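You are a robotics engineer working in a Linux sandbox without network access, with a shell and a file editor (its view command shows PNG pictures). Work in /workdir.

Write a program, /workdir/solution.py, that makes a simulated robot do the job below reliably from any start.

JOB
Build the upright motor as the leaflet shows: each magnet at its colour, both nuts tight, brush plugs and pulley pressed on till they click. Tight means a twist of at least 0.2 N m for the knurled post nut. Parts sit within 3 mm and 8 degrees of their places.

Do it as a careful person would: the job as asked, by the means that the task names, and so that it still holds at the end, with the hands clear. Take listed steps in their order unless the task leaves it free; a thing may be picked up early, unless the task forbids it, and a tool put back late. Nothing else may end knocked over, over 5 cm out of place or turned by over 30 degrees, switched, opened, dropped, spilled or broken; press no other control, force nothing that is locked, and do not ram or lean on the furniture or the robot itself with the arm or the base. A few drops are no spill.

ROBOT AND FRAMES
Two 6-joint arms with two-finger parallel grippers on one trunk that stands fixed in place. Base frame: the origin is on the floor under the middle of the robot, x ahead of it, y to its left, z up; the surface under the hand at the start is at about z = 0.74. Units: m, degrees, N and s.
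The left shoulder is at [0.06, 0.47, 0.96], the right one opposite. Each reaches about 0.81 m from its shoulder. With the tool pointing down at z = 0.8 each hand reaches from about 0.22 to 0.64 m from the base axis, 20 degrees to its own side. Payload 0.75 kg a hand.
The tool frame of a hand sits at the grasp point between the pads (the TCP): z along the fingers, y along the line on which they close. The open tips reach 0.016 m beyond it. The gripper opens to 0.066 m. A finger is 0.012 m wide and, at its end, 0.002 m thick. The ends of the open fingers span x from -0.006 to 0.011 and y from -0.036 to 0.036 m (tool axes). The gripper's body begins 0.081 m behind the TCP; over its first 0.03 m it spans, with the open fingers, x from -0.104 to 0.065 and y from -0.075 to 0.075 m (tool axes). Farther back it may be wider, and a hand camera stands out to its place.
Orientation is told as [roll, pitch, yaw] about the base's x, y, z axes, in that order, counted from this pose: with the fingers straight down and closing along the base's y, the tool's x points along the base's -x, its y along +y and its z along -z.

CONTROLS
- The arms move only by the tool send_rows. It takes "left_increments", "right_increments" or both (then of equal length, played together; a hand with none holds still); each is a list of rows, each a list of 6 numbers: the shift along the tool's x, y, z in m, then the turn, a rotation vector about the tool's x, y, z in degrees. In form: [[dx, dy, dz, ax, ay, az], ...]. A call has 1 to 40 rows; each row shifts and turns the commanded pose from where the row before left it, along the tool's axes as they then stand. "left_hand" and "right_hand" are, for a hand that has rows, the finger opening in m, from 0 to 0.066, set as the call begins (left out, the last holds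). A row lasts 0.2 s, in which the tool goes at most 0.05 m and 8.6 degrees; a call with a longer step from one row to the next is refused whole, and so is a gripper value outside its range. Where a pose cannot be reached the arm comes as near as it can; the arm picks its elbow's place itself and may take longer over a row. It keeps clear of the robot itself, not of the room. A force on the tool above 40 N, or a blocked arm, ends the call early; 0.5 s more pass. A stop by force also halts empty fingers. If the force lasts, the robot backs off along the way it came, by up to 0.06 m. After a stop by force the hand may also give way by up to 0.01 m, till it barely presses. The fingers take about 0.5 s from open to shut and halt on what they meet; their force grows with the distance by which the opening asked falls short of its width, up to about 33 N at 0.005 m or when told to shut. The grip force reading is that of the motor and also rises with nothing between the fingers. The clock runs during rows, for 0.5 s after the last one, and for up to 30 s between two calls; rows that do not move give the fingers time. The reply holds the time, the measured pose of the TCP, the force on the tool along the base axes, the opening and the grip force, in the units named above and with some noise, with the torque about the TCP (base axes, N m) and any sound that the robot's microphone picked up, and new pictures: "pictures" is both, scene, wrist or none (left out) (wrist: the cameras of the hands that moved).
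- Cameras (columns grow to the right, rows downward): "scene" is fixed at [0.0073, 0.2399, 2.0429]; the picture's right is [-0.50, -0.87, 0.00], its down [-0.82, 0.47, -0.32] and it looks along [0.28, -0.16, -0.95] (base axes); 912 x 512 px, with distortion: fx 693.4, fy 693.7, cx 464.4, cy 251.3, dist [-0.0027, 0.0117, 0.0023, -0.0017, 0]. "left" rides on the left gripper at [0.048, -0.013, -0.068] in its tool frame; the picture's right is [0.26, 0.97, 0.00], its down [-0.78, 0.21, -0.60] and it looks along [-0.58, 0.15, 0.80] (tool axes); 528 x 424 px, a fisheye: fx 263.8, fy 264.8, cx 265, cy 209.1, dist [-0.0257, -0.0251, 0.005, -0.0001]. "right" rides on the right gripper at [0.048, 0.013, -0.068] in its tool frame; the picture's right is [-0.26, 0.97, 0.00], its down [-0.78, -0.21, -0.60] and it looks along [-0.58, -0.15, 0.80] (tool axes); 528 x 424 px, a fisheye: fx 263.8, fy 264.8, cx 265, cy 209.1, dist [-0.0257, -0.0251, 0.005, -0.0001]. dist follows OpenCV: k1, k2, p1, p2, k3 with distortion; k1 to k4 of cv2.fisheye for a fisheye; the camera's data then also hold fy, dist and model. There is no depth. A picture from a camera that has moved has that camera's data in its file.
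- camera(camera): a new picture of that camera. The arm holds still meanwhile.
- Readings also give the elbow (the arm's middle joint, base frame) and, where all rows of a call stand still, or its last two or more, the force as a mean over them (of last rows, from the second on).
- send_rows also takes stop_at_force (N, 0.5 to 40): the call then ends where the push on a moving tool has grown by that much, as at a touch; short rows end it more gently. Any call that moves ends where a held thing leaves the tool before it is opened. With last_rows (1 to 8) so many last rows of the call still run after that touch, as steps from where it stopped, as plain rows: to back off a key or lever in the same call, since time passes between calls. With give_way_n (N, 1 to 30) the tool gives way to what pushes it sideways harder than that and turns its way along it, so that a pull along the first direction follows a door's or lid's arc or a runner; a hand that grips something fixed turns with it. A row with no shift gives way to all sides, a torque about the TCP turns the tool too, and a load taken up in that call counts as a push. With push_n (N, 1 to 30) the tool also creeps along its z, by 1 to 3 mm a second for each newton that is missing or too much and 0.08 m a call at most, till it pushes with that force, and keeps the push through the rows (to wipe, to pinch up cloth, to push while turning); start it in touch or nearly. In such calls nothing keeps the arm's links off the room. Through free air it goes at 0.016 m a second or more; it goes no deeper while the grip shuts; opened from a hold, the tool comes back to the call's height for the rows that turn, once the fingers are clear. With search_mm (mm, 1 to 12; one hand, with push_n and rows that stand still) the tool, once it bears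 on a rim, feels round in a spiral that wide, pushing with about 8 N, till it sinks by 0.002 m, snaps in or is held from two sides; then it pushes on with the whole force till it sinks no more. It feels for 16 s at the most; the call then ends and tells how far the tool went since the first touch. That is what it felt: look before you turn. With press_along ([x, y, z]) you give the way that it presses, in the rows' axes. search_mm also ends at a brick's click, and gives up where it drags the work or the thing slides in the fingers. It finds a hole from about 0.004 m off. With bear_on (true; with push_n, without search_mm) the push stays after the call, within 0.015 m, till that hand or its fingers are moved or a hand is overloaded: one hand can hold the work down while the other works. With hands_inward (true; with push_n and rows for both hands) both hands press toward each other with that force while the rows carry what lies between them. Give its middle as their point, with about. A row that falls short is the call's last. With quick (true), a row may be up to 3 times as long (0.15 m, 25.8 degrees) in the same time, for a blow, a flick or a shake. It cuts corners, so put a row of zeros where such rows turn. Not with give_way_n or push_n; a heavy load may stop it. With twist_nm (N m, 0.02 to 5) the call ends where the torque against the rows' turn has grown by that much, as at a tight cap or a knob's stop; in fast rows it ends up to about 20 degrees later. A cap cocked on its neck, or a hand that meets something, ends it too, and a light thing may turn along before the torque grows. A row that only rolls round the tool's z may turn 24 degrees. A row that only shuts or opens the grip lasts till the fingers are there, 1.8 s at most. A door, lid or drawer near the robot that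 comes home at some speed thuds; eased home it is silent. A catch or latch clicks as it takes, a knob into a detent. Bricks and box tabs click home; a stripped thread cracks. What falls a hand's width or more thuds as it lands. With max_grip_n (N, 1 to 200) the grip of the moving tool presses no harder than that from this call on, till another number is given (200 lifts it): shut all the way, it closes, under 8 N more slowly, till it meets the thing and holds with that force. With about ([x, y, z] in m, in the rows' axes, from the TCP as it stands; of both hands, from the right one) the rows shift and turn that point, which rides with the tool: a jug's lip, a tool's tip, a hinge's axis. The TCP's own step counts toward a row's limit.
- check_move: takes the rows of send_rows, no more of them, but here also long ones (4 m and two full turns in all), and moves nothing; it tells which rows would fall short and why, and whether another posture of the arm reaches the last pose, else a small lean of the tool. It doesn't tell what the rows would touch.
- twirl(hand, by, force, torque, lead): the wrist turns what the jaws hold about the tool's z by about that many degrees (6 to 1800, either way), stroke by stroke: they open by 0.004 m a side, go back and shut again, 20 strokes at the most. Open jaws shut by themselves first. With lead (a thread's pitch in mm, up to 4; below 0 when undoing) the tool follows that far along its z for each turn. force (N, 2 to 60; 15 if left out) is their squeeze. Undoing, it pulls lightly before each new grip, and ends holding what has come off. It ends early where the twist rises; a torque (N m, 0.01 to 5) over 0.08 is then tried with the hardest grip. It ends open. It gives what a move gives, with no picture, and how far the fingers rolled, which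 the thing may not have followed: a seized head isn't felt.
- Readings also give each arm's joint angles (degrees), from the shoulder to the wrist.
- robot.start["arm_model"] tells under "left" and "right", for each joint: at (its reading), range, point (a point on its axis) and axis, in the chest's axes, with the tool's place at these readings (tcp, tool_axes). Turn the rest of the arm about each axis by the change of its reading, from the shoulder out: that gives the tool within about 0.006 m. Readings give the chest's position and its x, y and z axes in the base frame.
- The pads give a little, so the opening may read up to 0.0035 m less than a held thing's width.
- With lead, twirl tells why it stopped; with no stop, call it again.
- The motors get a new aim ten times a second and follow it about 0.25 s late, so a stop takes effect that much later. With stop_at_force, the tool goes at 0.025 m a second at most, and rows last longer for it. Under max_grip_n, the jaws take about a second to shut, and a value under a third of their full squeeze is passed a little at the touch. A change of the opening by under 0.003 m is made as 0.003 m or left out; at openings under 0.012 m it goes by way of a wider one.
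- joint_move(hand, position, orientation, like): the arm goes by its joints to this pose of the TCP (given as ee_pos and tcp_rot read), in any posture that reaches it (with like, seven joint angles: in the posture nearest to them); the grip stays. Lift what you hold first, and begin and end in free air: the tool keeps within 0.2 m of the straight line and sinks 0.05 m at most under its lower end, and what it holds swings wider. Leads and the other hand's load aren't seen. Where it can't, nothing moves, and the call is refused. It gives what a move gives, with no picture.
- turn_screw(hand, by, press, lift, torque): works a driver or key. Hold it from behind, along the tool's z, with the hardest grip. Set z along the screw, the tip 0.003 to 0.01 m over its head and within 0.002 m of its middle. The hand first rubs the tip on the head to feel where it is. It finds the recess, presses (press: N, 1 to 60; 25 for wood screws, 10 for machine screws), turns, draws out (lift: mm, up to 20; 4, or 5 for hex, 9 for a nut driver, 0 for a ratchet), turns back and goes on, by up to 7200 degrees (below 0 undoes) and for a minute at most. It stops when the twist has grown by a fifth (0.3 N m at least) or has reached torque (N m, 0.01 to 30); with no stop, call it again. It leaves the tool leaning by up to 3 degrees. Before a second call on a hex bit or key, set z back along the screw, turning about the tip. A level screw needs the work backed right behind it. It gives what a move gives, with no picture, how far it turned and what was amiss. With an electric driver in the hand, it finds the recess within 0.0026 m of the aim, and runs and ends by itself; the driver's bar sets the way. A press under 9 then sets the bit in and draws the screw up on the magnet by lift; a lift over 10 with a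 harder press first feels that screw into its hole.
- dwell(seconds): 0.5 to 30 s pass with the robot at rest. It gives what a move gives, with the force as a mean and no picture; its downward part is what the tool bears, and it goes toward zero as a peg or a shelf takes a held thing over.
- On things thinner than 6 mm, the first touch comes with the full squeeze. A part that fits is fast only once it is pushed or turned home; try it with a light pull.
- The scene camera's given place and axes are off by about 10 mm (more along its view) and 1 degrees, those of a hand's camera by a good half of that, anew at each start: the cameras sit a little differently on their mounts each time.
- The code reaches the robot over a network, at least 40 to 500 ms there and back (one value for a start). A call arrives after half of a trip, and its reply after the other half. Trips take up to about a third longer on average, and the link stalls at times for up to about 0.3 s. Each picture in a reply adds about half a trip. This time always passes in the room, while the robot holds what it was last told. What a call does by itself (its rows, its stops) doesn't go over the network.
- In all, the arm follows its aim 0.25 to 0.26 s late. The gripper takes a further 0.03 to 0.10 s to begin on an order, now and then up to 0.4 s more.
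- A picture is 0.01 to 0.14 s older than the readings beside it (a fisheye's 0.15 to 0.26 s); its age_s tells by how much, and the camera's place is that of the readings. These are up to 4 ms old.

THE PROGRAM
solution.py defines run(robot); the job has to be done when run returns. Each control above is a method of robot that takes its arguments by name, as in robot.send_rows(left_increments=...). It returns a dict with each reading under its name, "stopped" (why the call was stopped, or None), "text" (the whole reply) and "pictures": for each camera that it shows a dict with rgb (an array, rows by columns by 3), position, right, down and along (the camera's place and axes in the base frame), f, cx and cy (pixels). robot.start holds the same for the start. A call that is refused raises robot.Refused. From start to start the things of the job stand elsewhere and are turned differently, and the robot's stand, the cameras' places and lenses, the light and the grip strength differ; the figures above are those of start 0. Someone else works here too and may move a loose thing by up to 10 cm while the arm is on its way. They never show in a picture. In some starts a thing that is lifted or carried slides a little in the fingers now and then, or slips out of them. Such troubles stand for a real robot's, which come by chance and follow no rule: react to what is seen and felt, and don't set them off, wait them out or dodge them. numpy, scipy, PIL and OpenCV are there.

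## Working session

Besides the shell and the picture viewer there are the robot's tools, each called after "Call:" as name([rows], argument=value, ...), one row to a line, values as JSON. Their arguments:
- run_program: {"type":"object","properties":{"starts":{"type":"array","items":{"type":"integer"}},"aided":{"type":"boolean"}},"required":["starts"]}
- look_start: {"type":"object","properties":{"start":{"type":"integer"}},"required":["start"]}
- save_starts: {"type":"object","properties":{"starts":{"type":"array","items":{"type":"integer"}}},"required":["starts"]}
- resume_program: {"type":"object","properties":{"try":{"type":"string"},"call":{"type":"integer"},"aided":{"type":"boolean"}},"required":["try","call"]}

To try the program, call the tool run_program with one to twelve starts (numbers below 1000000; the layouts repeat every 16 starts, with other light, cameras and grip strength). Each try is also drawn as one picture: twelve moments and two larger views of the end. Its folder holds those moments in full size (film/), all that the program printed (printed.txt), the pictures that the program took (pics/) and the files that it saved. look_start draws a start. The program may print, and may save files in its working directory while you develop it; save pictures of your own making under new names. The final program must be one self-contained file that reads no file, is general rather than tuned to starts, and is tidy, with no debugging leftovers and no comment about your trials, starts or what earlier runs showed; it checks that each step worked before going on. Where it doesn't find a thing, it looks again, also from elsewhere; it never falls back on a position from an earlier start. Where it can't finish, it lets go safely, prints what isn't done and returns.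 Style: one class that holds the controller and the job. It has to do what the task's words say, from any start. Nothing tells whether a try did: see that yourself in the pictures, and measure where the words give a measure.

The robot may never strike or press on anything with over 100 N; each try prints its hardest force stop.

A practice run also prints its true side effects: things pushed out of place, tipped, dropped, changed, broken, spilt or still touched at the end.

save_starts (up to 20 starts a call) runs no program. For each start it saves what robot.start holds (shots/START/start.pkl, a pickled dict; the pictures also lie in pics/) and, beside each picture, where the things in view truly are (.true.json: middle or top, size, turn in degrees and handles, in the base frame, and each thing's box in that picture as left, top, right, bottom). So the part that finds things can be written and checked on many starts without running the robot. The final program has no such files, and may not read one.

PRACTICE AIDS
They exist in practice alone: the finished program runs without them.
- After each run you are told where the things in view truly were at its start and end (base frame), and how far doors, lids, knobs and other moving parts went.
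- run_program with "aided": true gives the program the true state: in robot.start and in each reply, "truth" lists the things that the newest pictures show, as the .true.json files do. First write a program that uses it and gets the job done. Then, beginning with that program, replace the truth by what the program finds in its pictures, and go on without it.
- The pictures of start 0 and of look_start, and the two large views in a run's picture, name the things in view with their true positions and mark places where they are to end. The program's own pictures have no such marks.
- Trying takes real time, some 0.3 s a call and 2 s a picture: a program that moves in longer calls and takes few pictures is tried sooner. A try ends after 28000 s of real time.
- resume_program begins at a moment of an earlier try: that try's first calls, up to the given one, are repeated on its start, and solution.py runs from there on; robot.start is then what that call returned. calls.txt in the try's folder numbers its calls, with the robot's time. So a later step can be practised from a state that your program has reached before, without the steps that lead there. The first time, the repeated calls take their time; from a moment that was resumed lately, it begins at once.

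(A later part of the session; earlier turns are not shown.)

View /workdir/v/a.png

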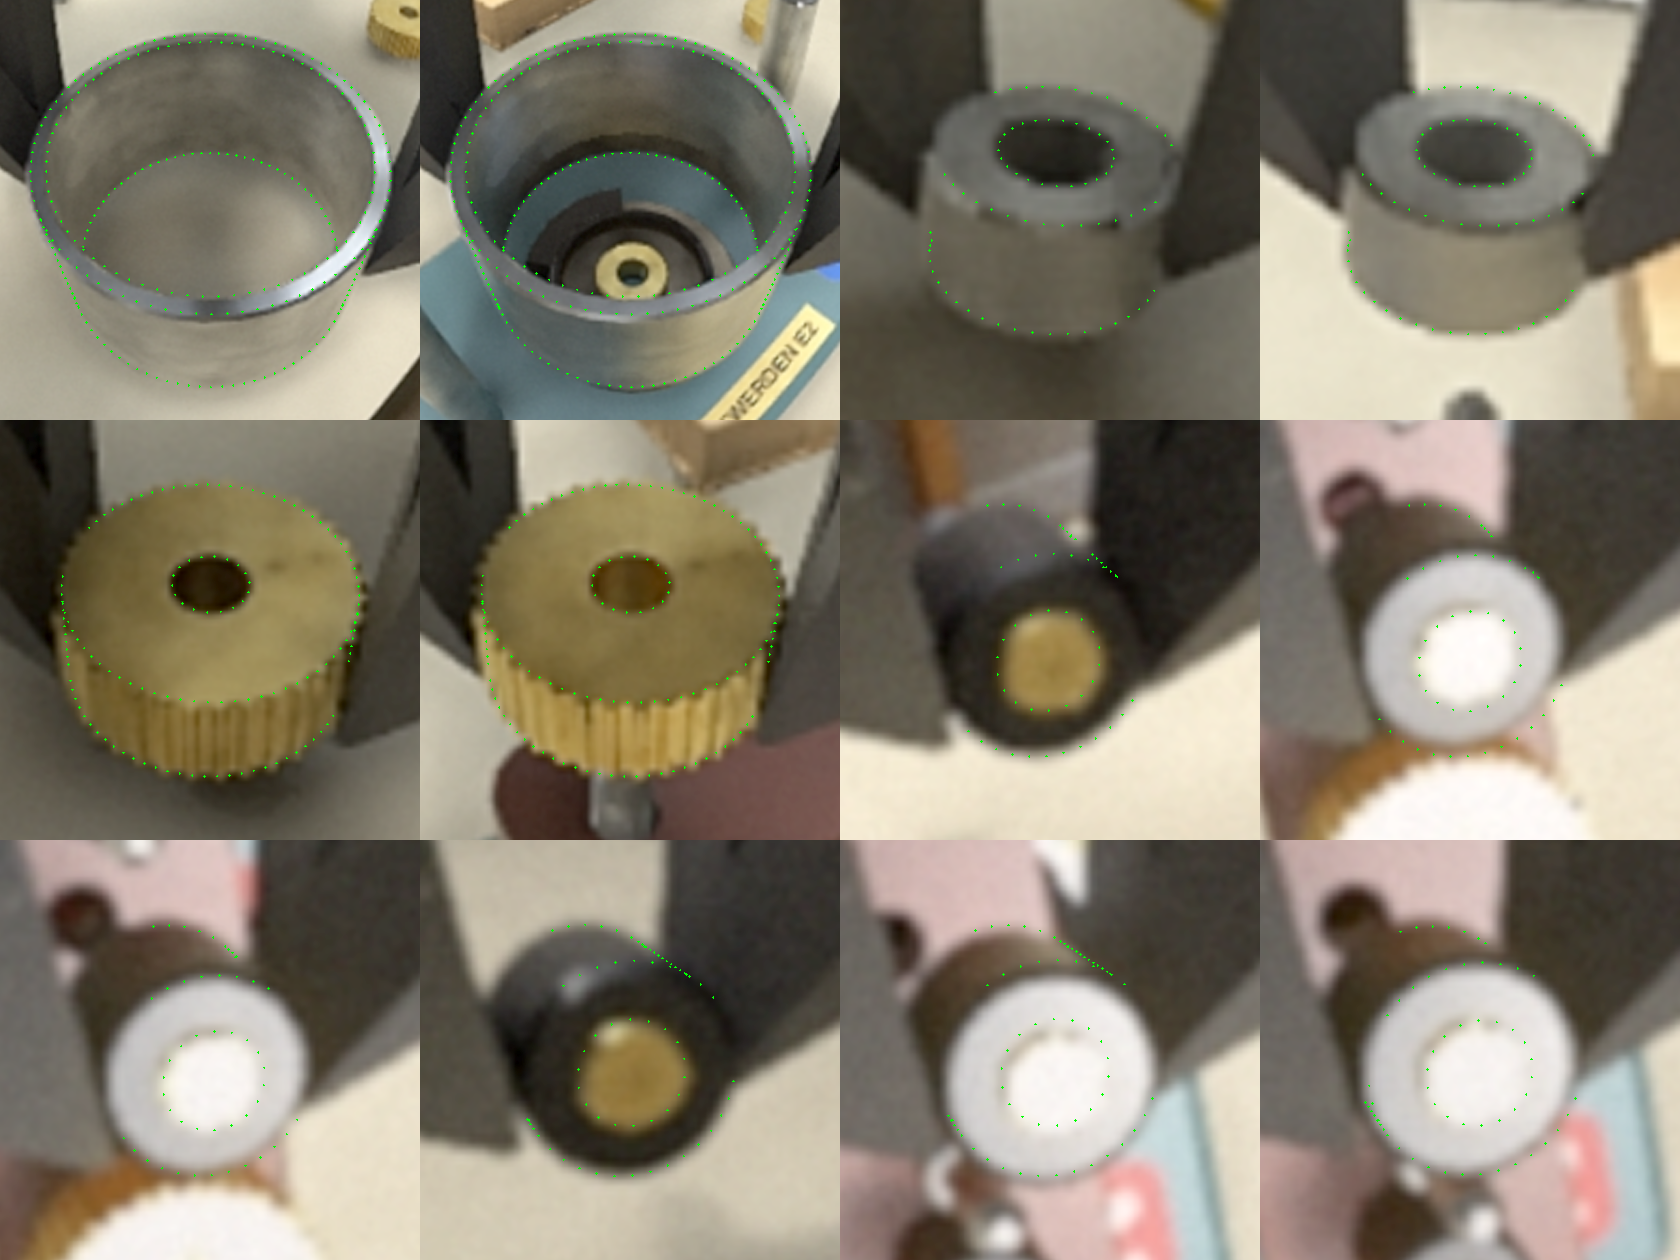

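```bash
cd /workdir && wc -l src/*.py && ls dev runs 2>/dev/null | head -100
```

```text
  104 src/a_geometry.py
  178 src/b_shapes.py
  238 src/c_vision.py
  165 src/d_parts.py
  374 src/e_control.py
  234 src/f_seeing.py
  292 src/g_handling.py
 1585 total
dev:
__pycache__
bot.py
calls.py
cases.py
dims.py
ed.py
fake.py
g
geofit.py
held.py
kin.py
models.py
mont.py
motor.py
motor028.py
motor030.py
pic.py
plans.py
plot.py
replay.py
rig.py
sol_026.py
surv.py
track.py
vis.py
wrapper.py

runs:
002_start1
003_start0
004_start0
005_start0
006_start0
006_start22
006_start7
007_start0
008_start0
009_start1
009_start11
009_start13
009_start14
009_start4
009_start7
010_start1
011_start0
012_start0
013_start0
014_start0
015_start0
016_start0
017_start0
018_start0
019_start0
020_start0
021_start0
022_start0
023_start0
024_start0
025_start0
025_start6
026_start0
026_start6
027_start19
027_start25
027_start28
027_start30
027_start34
027_start39
027_start45
027_start58
028_start0
028_start1
028_start13
028_start19
029_start19
030_start0
030_start1
030_start10
030_start12
030_start13
030_start2
030_start5
030_start8
```

```bash
cd /workdir && cat src/a_geometry.py src/b_shapes.py src/d_parts.py
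```

```text
"""Builds the upright motor. Lengths are in mm and angles in degrees; poses are 4 x 4 matrices."""
from functools import cache
from itertools import product
from types import SimpleNamespace as Record

import cv2
import numpy as np
from scipy.optimize import least_squares
from scipy.spatial import ConvexHull, Delaunay, KDTree
from scipy.spatial.transform import Rotation

# ------------------------------------------------------------------ poses and arm kinematics

HANDS = {'left': 1, 'right': -1}
UPPER_ARM, ELBOW_BEND = np.hypot(300, 60), np.degrees(np.arctan2(60, 300))
FOREARM, WRIST_TO_TCP = 300.0, 199.7
POINTING_DOWN = np.diag([-1.0, 1, -1, 1])


def shift(x=0.0, y=0.0, z=0.0):
    pose = np.eye(4)
    pose[:3, 3] = x, y, z
    return pose


def turn(axis, angle):
    i, j = {'x': (1, 2), 'y': (2, 0), 'z': (0, 1)}[axis]
    pose = np.eye(4)
    pose[i, i] = pose[j, j] = np.cos(np.radians(angle))
    pose[j, i] = np.sin(np.radians(angle))
    pose[i, j] = -pose[j, i]
    return pose


def from_six(six):
    """Pose from a shift and a rotation vector."""
    pose = shift(*six[:3])
    pose[:3, :3] = cv2.Rodrigues(np.radians(np.asarray(six[3:], float)))[0]
    return pose


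def to_six(pose):
    return np.r_[pose[:3, 3], Rotation.from_matrix(pose[:3, :3]).as_rotvec(degrees=True)]


def invert(pose):
    result = np.eye(4)
    result[:3, :3] = pose[:3, :3].T
    result[:3, 3] = -pose[:3, 3] @ pose[:3, :3]
    return result


def apply(pose, points):
    return np.asarray(points, float) @ pose[:3, :3].T + pose[:3, 3]


def blend(a, b, share):
    """The pose that lies a share of the straight way from a to b."""
    return a @ from_six(share * to_six(invert(a) @ b))


def length(vectors):
    return np.linalg.norm(vectors, axis=-1)


def heading(vector):
    return np.degrees(np.arctan2(vector[1], vector[0]))


def wrap(angle):
    return (angle + 180) % 360 - 180


def tilt(pose):
    return np.degrees(np.arccos(np.clip(pose[2, 2], -1, 1)))


def lattice(spans, steps):
    axes = [np.arange(-(span // step), span // step + 1) * step for span, step in zip(spans, steps)]
    return np.stack([a.ravel() for a in np.meshgrid(*axes, indexing='ij')], 1)


def forward(shoulder, q):
    """Tool pose for the joint angles waist, shoulder, elbow, forearm roll, wrist pitch, wrist roll."""
    return (shift(*shoulder) @ turn('z', q[0]) @ turn('y', q[1]) @ shift(60, 0, 300) @ turn('y', q[2] - 90)
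            @ shift(FOREARM) @ turn('x', q[3]) @ turn('y', q[4]) @ turn('x', q[5]) @ shift(WRIST_TO_TCP)
            @ turn('y', 90))


def joints(shoulder, tool):
    """Joint angles for one tool pose or an array of them; out of reach the elbow comes out straight."""
    wrist = tool[..., :3, 3] - WRIST_TO_TCP * tool[..., :3, 2] - shoulder
    waist = np.arctan2(wrist[..., 1], wrist[..., 0])
    bend = np.arccos(np.clip((length(wrist) ** 2 - UPPER_ARM ** 2 - FOREARM ** 2) / (2 * UPPER_ARM * FOREARM), -1, 1))
    rise = (np.arctan2(wrist[..., 2], length(wrist[..., :2]))
            + np.arctan2(FOREARM * np.sin(bend), UPPER_ARM + FOREARM * np.cos(bend)))
    c, s, cd, sd = np.cos(waist), np.sin(waist), np.cos(bend - rise), np.sin(bend - rise)
    forearm = np.stack([np.stack(row, -1) for row in ((c * cd, s * cd, -sd), (-s, c, 0 * c), (c * sd, s * sd, cd))], -2)
    w = forearm @ tool[..., :3, :3]
    q = np.degrees(np.stack([waist, np.pi / 2 - rise, bend, np.arctan2(w[..., 1, 2], -w[..., 2, 2]),
                             np.arccos(np.clip(w[..., 0, 2], -1, 1)), np.arctan2(w[..., 0, 1], -w[..., 0, 0])], -1))
    return q + [0, -ELBOW_BEND, ELBOW_BEND, 0, 0, 0]


# ------------------------------------------------------------------ shapes
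# A body is a list of solids. Edges are rows of point, tangent and weight.

def arc_edge(at, radius, z, step, start=0, end=360):
    count = max(int(np.radians(end - start) * round(radius) / step), 3 if end - start < 360 else 14)
    a = np.radians(start + (end - start) * (np.arange(count) + 0.5) / count)
    return np.c_[at[0] + radius * np.cos(a), at[1] + radius * np.sin(a), z + 0 * a, -np.sin(a), np.cos(a), 0 * a]


def line_edge(a, b, step):
    a, way = np.array(a, float), np.subtract(b, a)
    count = max(int(round(length(way)) / step), 1)
    return np.c_[a + np.outer((np.arange(count) + 0.5) / count, way), np.tile(way / (length(way) + 1e-9), (count, 1))]


def polar(radius, angle):
    return radius * np.array([np.cos(np.radians(angle)), np.sin(np.radians(angle))])


def prism(radius, low, high, at=(0, 0), half=None, bore=0, holes=(), arc=None, edges='top bottom sides',
          step=1.5, weight=1.0, vivid=False):
    """An upright cylinder, tube or piece of a tube; with half, a box whose corners have that radius.

    A vivid one is made out by its hue rather than by light and shade.
    """
    at = np.array(at, float)
    core = np.zeros(2) if half is None else np.subtract(half, radius)
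    start, end = arc or (0, 360)
    if half is None:
        corners = [(at, start, end)]
    else:
        corners = [(at + core * np.sign(polar(1, a + 45)), a, a + 90) for a in (0, 90, 180, 270)]

    def rim(z, with_holes):
        parts = [arc_edge(centre, radius, z, step, a, b) for centre, a, b in corners if radius > 1]
        if half is not None:
            parts += [line_edge([*(corners[i - 1][0] + polar(radius, a)), z], [*(centre + polar(radius, a)), z], step)
                      for i, (centre, a, _) in enumerate(corners)]
        if bore and (with_holes or bore > 10):
            parts.append(arc_edge(at, bore, z, step, start, end))
        parts += [line_edge([*(at + polar(bore, a)), z], [*(at + polar(radius, a)), z], step) for a in arc or ()]
        return parts + [arc_edge((x, y), r, z, 1.2) for x, y, r in holes if with_holes]

    lines = [np.zeros((0, 6))]
    lines += rim(high, True) if 'top' in edges else []
    lines += rim(low, 'hole' in edges) if 'bottom' in edges else []
    if 'sides' in edges:
        lines += [line_edge([*(at + polar(r, a)), low], [*(at + polar(r, a)), high], step)
                  for a in arc or () for r in (bore, radius)]
    lines = np.vstack(lines)
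    skin = np.vstack(rim(0, False))[::max(round(2.5 / step), 1), :3]
    skin = np.vstack([skin + [0, 0, z] for z in np.linspace(low, high, int((high - low) / 4) + 2)])
    solid = Record(planes=None, radius=radius, low=low, high=high, at=at, core=core, bore=bore, holes=holes, arc=arc,
                   corners=corners if 'sides' in edges else [], step=step, weight=weight, vivid=vivid,
                   lines=np.c_[lines, np.full(len(lines), weight)])
    lid = lattice(core + radius, (5, 5))
    lid = lid[within(solid, lid, 0)] + at
    solid.skin = np.vstack([skin, np.c_[lid, np.full(len(lid), high)]])
    return solid


def convex(vertices, lines=()):
    lines = np.vstack([np.zeros((0, 6)), *lines])
    return Record(planes=np.unique(ConvexHull(vertices).equations.round(6), axis=0), skin=np.array(vertices, float),
                  corners=[], vivid=False, lines=np.c_[lines, np.ones(len(lines))])


def within(solid, points, pad):
    """Which points, given from a prism's axis, lie in its cross-section."""
    inside = length(np.maximum(np.abs(points) - solid.core, 0)) < solid.radius + pad
    if solid.bore:
        inside &= length(points) > solid.bore - pad
    for x, y, r in solid.holes:
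        inside &= length(points + solid.at - (x, y)) > r - pad
    if solid.arc:
        off = wrap(np.degrees(np.arctan2(points[..., 1], points[..., 0])) - sum(solid.arc) / 2)
        inside &= np.abs(off) < (solid.arc[1] - solid.arc[0]) / 2 + np.degrees(pad / solid.radius)
    return inside


def outline(body, eye):
    """A body's edges, with the outlines that its round sides have from the eye."""
    found = []
    for solid in body:
        found.append(solid.lines)
        for centre, start, end in solid.corners:
            way = eye[:2] - centre
            if length(way) > 1.05 * solid.radius:
                for side in (1, -1):
                    angle = heading(way) + side * np.degrees(np.arccos(solid.radius / length(way)))
                    if (angle - start) % 360 <= end - start:
                        point = centre + polar(solid.radius, angle)
                        line = line_edge([*point, solid.low], [*point, solid.high], solid.step)
                        found.append(np.c_[line, np.full(len(line), solid.weight)])
    return np.vstack(found)


def hidden(body, points, eye, pad=-0.15):
    """Which points have a solid of the body between them and the eye."""
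    result = np.zeros(len(points), bool)
    way = eye - points
    rise, run = np.where(np.abs(way[:, 2]) < 1e-6, 1e-6, way[:, 2]), length(way[:, :2]) ** 2 + 1e-9
    for solid in body:
        if solid.planes is not None:
            rate = way @ solid.planes[:, :3].T
            t = (pad - points @ solid.planes[:, :3].T - solid.planes[:, 3]) / np.where(np.abs(rate) < 1e-9, 1e-9, rate)
            result |= np.where(rate < 0, t, 0).max(1).clip(0) < np.where(rate >= 0, t, 1).min(1).clip(None, 1)
        elif solid.high - solid.low > 0.35:
            origin = points[:, :2] - solid.at
            b = (origin * way[:, :2]).sum(1)
            square = b * b - run * (length(origin) ** 2 - (length(solid.core) + solid.radius + pad) ** 2)
            root = np.sqrt(np.maximum(square, 0))
            low, high = (solid.low - pad - points[:, 2]) / rise, (solid.high + pad - points[:, 2]) / rise
            enter = np.maximum(np.maximum((-b - root) / run, np.minimum(low, high)), 0)
            leave = np.minimum(np.minimum((-b + root) / run, np.maximum(low, high)), 1)
            i = np.flatnonzero((square > 0) & (leave > enter) & ~result)
            if len(i):
                t = enter[i, None] + (leave - enter)[i, None] * np.linspace(0.01, 0.99, 14)
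                result[i] = within(solid, origin[i, None] + t[..., None] * way[i, None, :2], pad).any(1)
    return result


def skin_of(body):
    return np.vstack([solid.skin for solid in body])


def finger(side):
    """One finger, with its inner face at y = 0."""
    def mirrored(points):
        return np.array(points, float) * [1, side, 1]

    a, b, c, d, e = mirrored([(-1.53, -0.06, 16), (8.13, -0.06, 16), (8.13, 2.22, 16), (-23.55, 6.09, -44),
                              (16.12, 19.55, -24)])
    lines = [line_edge(a + (b - a) * 0.12, b + (a - b) * 0.12, 0.85), line_edge(a + (d - a) * 0.02, d, 1.55),
             line_edge(c + (e - c) * 0.03, e, 1.4)]
    blade = [(x, y, 16) for x in (-1.53, 8.13) for y in (-0.06, 2.22)]
    blade += [(x, y, -64) for x in (-30.9, 24.1) for y in (8.1, 36.9)]
    root = [(x, y, z) for x, z in ((17.5, -36), (25.5, -41), (31.5, -46), (33.5, -56), (31.5, -70), (0, -80),
                                   (-34.5, -80), (-28.5, -58)) for y in (7, 9 - z / 2)]
    return [convex(mirrored(blade), lines), convex(mirrored(root))]


FINGERS = {side: finger(side) for side in (1, -1)}


def fingers(opening):
    body = []
    for side, solids in FINGERS.items():
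        offset = np.array([0, side * opening / 2, 0])
        for solid in solids:
            planes = solid.planes.copy()
            planes[:, 3] -= planes[:, :3] @ offset
            body.append(Record(planes=planes, skin=solid.skin + offset, corners=[], vivid=False,
                               lines=solid.lines + [*offset, 0, 0, 0, 0]))
    return body


HOUSING = [convex([(x, side * y, z) for x, y, z in corners for side in (1, -1)]) for corners in (
    [(side * x, y, z) for side in (1, -1) for x, y in ((23, 75), (34, 20)) for z in (-75, -95)],
    [(-20, 15, -100), (-103, 23, -93), (-113, 23, -120), (-70, 23, -140), (-20, 15, -135)],
    [(30, 25, -72), (52, 25, -65), (64, 25, -76), (60, 25, -90), (30, 25, -90)],
    [(x, 32, z) for x in (-30, 30) for z in (-95, -230)])]
HOUSING_CORNERS = skin_of(HOUSING)

PLATE_TOP, POST_Y, POST_TOP, STUD_TOP = 14.0, 46.0, 74.5, 92.0
FOOT_FACE = [prism(7, 5, 10, half=(45.1, 65.1), step=3, weight=0.4),
             prism(0, 14, 14.1, at=(-37.05, 0), half=(4.7, 26.2), edges='top', step=2),
             prism(25.1, 14, 14.4, edges='top'),
             *[prism(5.9, 14, 14.1, at=(-25.05, y), half=(10.9, 10.9), edges='top', step=2) for y in (45.4, -45.4)]]
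FOOT = [*FOOT_FACE,
        prism(7, 9, 13.9, half=(42, 62), edges='', step=3),
        prism(7.6, 14.4, 23.5, bore=3.2, edges='top sides'),
        prism(19, 14.4, 22.6, bore=16.45, edges='top', weight=0.5),
        *[prism(24.4, 14.4, 22.6, bore=19, arc=(a - 38, a + 38), edges='top', weight=0.5) for a in (0, 180)],
        *[prism(4.84, 14, POST_TOP, at=(0, y), step=2) for y in (POST_Y, -POST_Y)],
        *[prism(2.96, POST_TOP, 90.8, at=(0, y), edges='top sides') for y in (POST_Y, -POST_Y)]]


# ------------------------------------------------------------------ the parts
# A part's frame has its origin under its middle and z upward as it sits in the motor.

ALL_ROUND, TWO_WAYS = range(0, 360, 15), (0, 180)
UPRIGHT = np.eye(4)


def on_side(height, middle, way=90):
    return shift(z=height) @ turn('y', way) @ shift(z=-middle)


def upside_down(height):
    return shift(z=height) @ turn('x', 180)


def is_lying(pose):
    return abs(pose[2, 2]) < 0.7


def kind_of(body, colour, width, hold, rests, spins=ALL_ROUND, bearings=(0,), raised=3, spare_holds=(), flips=False,
            sunk=0, proud=0, fastening=None):
    """Describes a kind of part.

    colour: in logs against the table. width, hold, bearings: the span, the point and the directions that the
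    fingertips take; on a lying part the point is raised. spare_holds: widths and points that will do to move it about.
    rests: its poses on the table, the usual one first. spins, flips: the turns that change nothing.
    sunk: its height when it stands in the parts block. proud: how far it stands above its seat until it is fastened.
    """
    skin = skin_of(body)
    return Record(body=body, skin=skin, colour=colour, width=width, hold=np.array(hold, float), rests=rests, spins=spins,
                  bearings=bearings, raised=raised, spare_holds=spare_holds, flips=flips, sunk=sunk, proud=proud,
                  fastening=fastening, middle=(skin.min(0) + skin.max(0)) / 2)


def magnet(colour):
    return kind_of([prism(25.1, 0, 38.6, bore=19.75, arc=(-47.2, 47.2), vivid=True)], colour, 36.8, (17.1, 0, 30.6),
                   [shift(-19.3), on_side(25.1, 19.3), on_side(-13.4, 19.3, -90)], (0,), TWO_WAYS, flips=True)


RING = kind_of([prism(28.8, 0, 32.2, bore=26.25, step=2)], (-0.46, -0.46, -0.47), 58, (0, 0, 16), [UPRIGHT, on_side(29, 16)],
               flips=True)
RED_MAGNET, BLUE_MAGNET = magnet((-0.35, -0.95, -1.0)), magnet((-0.9, -0.74, -0.37))
ARMATURE = kind_of([prism(2, 0, 12.8, edges='sides'), prism(17.8, 12.8, 41.3), prism(18, 44.1, 51.2),
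                    prism(4.4, 51.2, 51.7, edges='top'), prism(2.9, 51.2, 85, edges='top sides', step=1),
                    prism(1.9, 85, 96.5, edges='sides', step=1), prism(1.05, 96.5, 98, edges='top')],
                   (-0.4, -0.55, -0.62), 36, (0, 0, 42.5), [UPRIGHT, on_side(18, 45)], sunk=9.2)
COLLAR = kind_of([prism(7.3, 0, 8.2, bore=3.5, step=1)], (0.13, 0.18, 0.29), 15, (0, 0, 1.7), [UPRIGHT, on_side(7.4, 3.9)],
                 flips=True)
BRIDGE = kind_of([prism(8, 0, 8, half=(58, 14), step=2,
                        holes=[(0, 0, 3.6), (14.5, 0, 3.1), (-14.5, 0, 3.1), (POST_Y, 0, 3.7), (-POST_Y, 0, 3.7)])],
                 (-0.36, -0.72, -0.77), 28, (0, 0, 1.7), [UPRIGHT], TWO_WAYS,
                 spare_holds=[(28, (45, 0, 1.7)), (28, (-45, 0, 1.7))])
NUT = kind_of([prism(6, 0, 3.2, edges=''), prism(12.1, 3.2, 13, bore=3.15, step=1)], (0.1, 0.11, 0), 24.2, (0, 0, 3.8),
              [UPRIGHT, on_side(12.1, 8), upside_down(13)], proud=5.5, fastening='screw')
PLUG = kind_of([prism(1.3, 0, 2, edges='bottom', step=1), prism(2.55, 2, 17.2, edges='sides', step=1),
                prism(6.4, 17.2, 30.3, step=1), prism(3.15, 30.3, 31, edges='top', step=1)],
               (-0.87, -0.88, -0.87), 13, (0, 0, 20), [on_side(6.4, 15.5), upside_down(31)], raised=5,
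               spare_holds=[(5.1, (0, 0, 9))], sunk=5.3, proud=1.3, fastening='press')
PULLEY = kind_of([prism(14.1, 0.4, 2.4, edges='bottom sides', step=1.2), prism(11, 2.4, 9.6, edges=''),
                  prism(14.1, 9.6, 11.3, edges='bottom sides', step=1.2), prism(13.5, 11.3, 12, bore=2.7, edges='top', step=1.2)],
                 (0.14, 0.04, -0.6), 28, (0, 0, 1.7), [UPRIGHT, on_side(14.1, 6)], raised=4.3, flips=True, proud=1,
                 fastening='press')
BLOCK = kind_of([prism(0, 0, 22, half=(25, 62), step=3, holes=[(0, 33, 5.5), (0, -13.5, 3.2), (0, -46, 3.2)])],
                (0.01, -0.1, -0.28), 50, (0, 0, 11), [UPRIGHT], (0,))

FINGERTIP, TOE = np.array([3.3, 0, 16]), np.array([7.0, 0, 16])
SIGHT = np.array([-0.47, 0, 0.88])  # from the hand's camera to the fingertips
KEY_TOP, BRIDGE_TOP, SHOULDER, SHAFT_TOP = 22.6, 83.0, 99.5, 112.5


def mouth_at(height, play, host=None, aside=0):
    """An opening that a part's lower end has to find: on a fitted host or on the foot, best met aside of its middle."""
    return Record(height=height, play=play, host=host, aside=aside)


# The leaflet's steps: name, kind, seat on the foot, and the mouths on the way down.
MAGNET_MOUTHS = [mouth_at(45.8, 2.2, 'ring', aside=-1.5), mouth_at(KEY_TOP, 1.5, aside=1.8)]
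STEPS = (
    ('ring', RING, shift(z=13.8), [mouth_at(KEY_TOP, 1.3)]),
    ('red magnet', RED_MAGNET, shift(z=16.4) @ turn('z', 90), MAGNET_MOUTHS),
    ('blue magnet', BLUE_MAGNET, shift(z=16.4) @ turn('z', -90), MAGNET_MOUTHS),
    ('armature', ARMATURE, shift(z=14.5), [mouth_at(42.4, 2.0), mouth_at(23, 0.9)]),
    ('collar', COLLAR, shift(z=66.3), [mouth_at(SHAFT_TOP, 2.0, 'armature'), mouth_at(SHOULDER, 0.9, 'armature')]),
    ('bridge', BRIDGE, shift(z=75) @ turn('z', 90),
     [mouth_at(SHAFT_TOP, 2.0, 'armature'), mouth_at(SHOULDER, 1.5), mouth_at(STUD_TOP, 0.9)]),
    ('left nut', NUT, shift(0, POST_Y, BRIDGE_TOP), [mouth_at(STUD_TOP, 0.9)]),
    ('right nut', NUT, shift(0, -POST_Y, BRIDGE_TOP), [mouth_at(STUD_TOP, 0.9)]),
    ('left plug', PLUG, shift(0, 14.5, 66.4), [mouth_at(BRIDGE_TOP, 0.8, 'bridge')]),
    ('right plug', PLUG, shift(0, -14.5, 66.4), [mouth_at(BRIDGE_TOP, 0.8, 'bridge')]),
    ('pulley', PULLEY, shift(z=SHOULDER), [mouth_at(SHAFT_TOP, 1.0, 'armature')]))


def turns_freely(kind, pose):
    return kind.spins is ALL_ROUND and not is_lying(pose)


def lines_up(kind, seat, pose, lenience=1.0):
    """Whether a pose lies straight over a seat."""
    off = to_six(invert(seat) @ pose)
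    spin = 0 if kind.spins is ALL_ROUND else off[5]
    return length(off[:2]) < 2.6 * lenience and np.hypot(length(off[3:5]), spin) < 7 * lenience


def carries_for(kind, toppled):
    """The ways to hold a part: hand, tool pose in the part's frame, width, and whether that will do to put it in.

    A lying part is taken with the fingertips past its widest line.
    """
    holds = [(kind.width, kind.hold + [0, 0, kind.raised * toppled]), *kind.spare_holds]
    leans = [side * lean for side in (1, -1) for lean in (35, 40, 45, 50, *range(60, 141, 10))] if toppled else range(-40, 41, 5)
    skews = (0,) if kind.spins is ALL_ROUND else (0, 10, -10)
    for hand, lean, bearing, hold, skew in product(HANDS, leans, kind.bearings, holds, skews):
        depth = 2.2 + 2.8 * np.sin(np.radians(lean)) ** 8 if toppled else 0
        grip = (shift(*hold[1]) @ turn('z', bearing) @ turn('x', skew) @ turn('y', -lean) @ POINTING_DOWN
                @ shift(*[0, 0, depth] - FINGERTIP))
        yield Record(hand=hand, grip=grip, width=hold[0], exact=hold is holds[0] and not skew)


def equivalents(kind, poses, skews=(0,)):
    """For each of the poses, all those that look the same and can be gripped as well."""
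    lying = is_lying(poses[0])
    spins = np.add.outer(TWO_WAYS, skews).ravel() if lying and kind.spins is ALL_ROUND else kind.spins
    flips = [UPRIGHT, upside_down(2 * kind.middle[2])] if lying and kind.flips else [UPRIGHT]
    return np.array(poses)[:, None] @ np.array([turn('z', spin) @ flip for spin in spins for flip in flips])


def clearance(body, pose, cloud):
    """About how far a body of convex solids stays from a cloud of points."""
    local = apply(invert(pose), cloud[length(cloud - pose[:3, 3]) < 200])
    return min((local @ solid.planes[:, :3].T + solid.planes[:, 3]).max(1).min(initial=50) for solid in body)


def fit_resting(views, kind, poses, others):
    """Fits a part that rests on the table, starting from each of the poses."""
    frame = shift(*apply(poses[0], kind.middle))
    spread = [2, 2, 0.3, 0.02, 0.02, 0.01 if turns_freely(kind, poses[0]) else 4]
    return best_fit(views, kind.body, poses, spread, others, frame=frame)


def likely_places(plan_at, free, kind, rest):
    """The poses of a resting part, from the plans' corner, at which its edges match best."""
    yaws = (0,) if turns_freely(kind, rest) else range(0, 180 if kind.spins is TWO_WAYS else 360, 6)
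    scores, ways = np.zeros(free.shape, np.float32), np.zeros(free.shape)
    for yaw in yaws:
        score = match_on_plan(plan_at, kind.body, turn('z', yaw) @ rest) * free
        ways[score > scores], scores = yaw, np.maximum(scores, score)
    for _ in range(5):
        i, j = np.unravel_index(scores.argmax(), scores.shape)
        cv2.circle(scores, (int(j), int(i)), 8, 0, -1)
        yield shift(CELL * i, CELL * j) @ turn('z', ways[i, j]) @ rest


def examine(views, kind, pose, others):
    """Fits a resting part in the views that show it best, and rates it by its edges and its colour."""
    def clearness(view):
        return in_sight(view, apply(pose, kind.skin[::5]), others).mean() ** 2 / length(view.camera[:3, 3] - pose[:3, 3])

    views = sorted(views, key=clearness)[-4:]
    found = fit_resting(views, kind, [pose], others)
    tints = [colour for colour in (tint(view, kind.body, found.pose, others) for view in views) if colour is not None]
    off = np.median(tints, 0) - kind.colour if tints else np.full(3, 9.0)
    found.merit = found.support * found.seen / (found.seen + 8) - (length(off - off.mean()) ** 2 + off.mean() ** 2 / 2)
    return found
```

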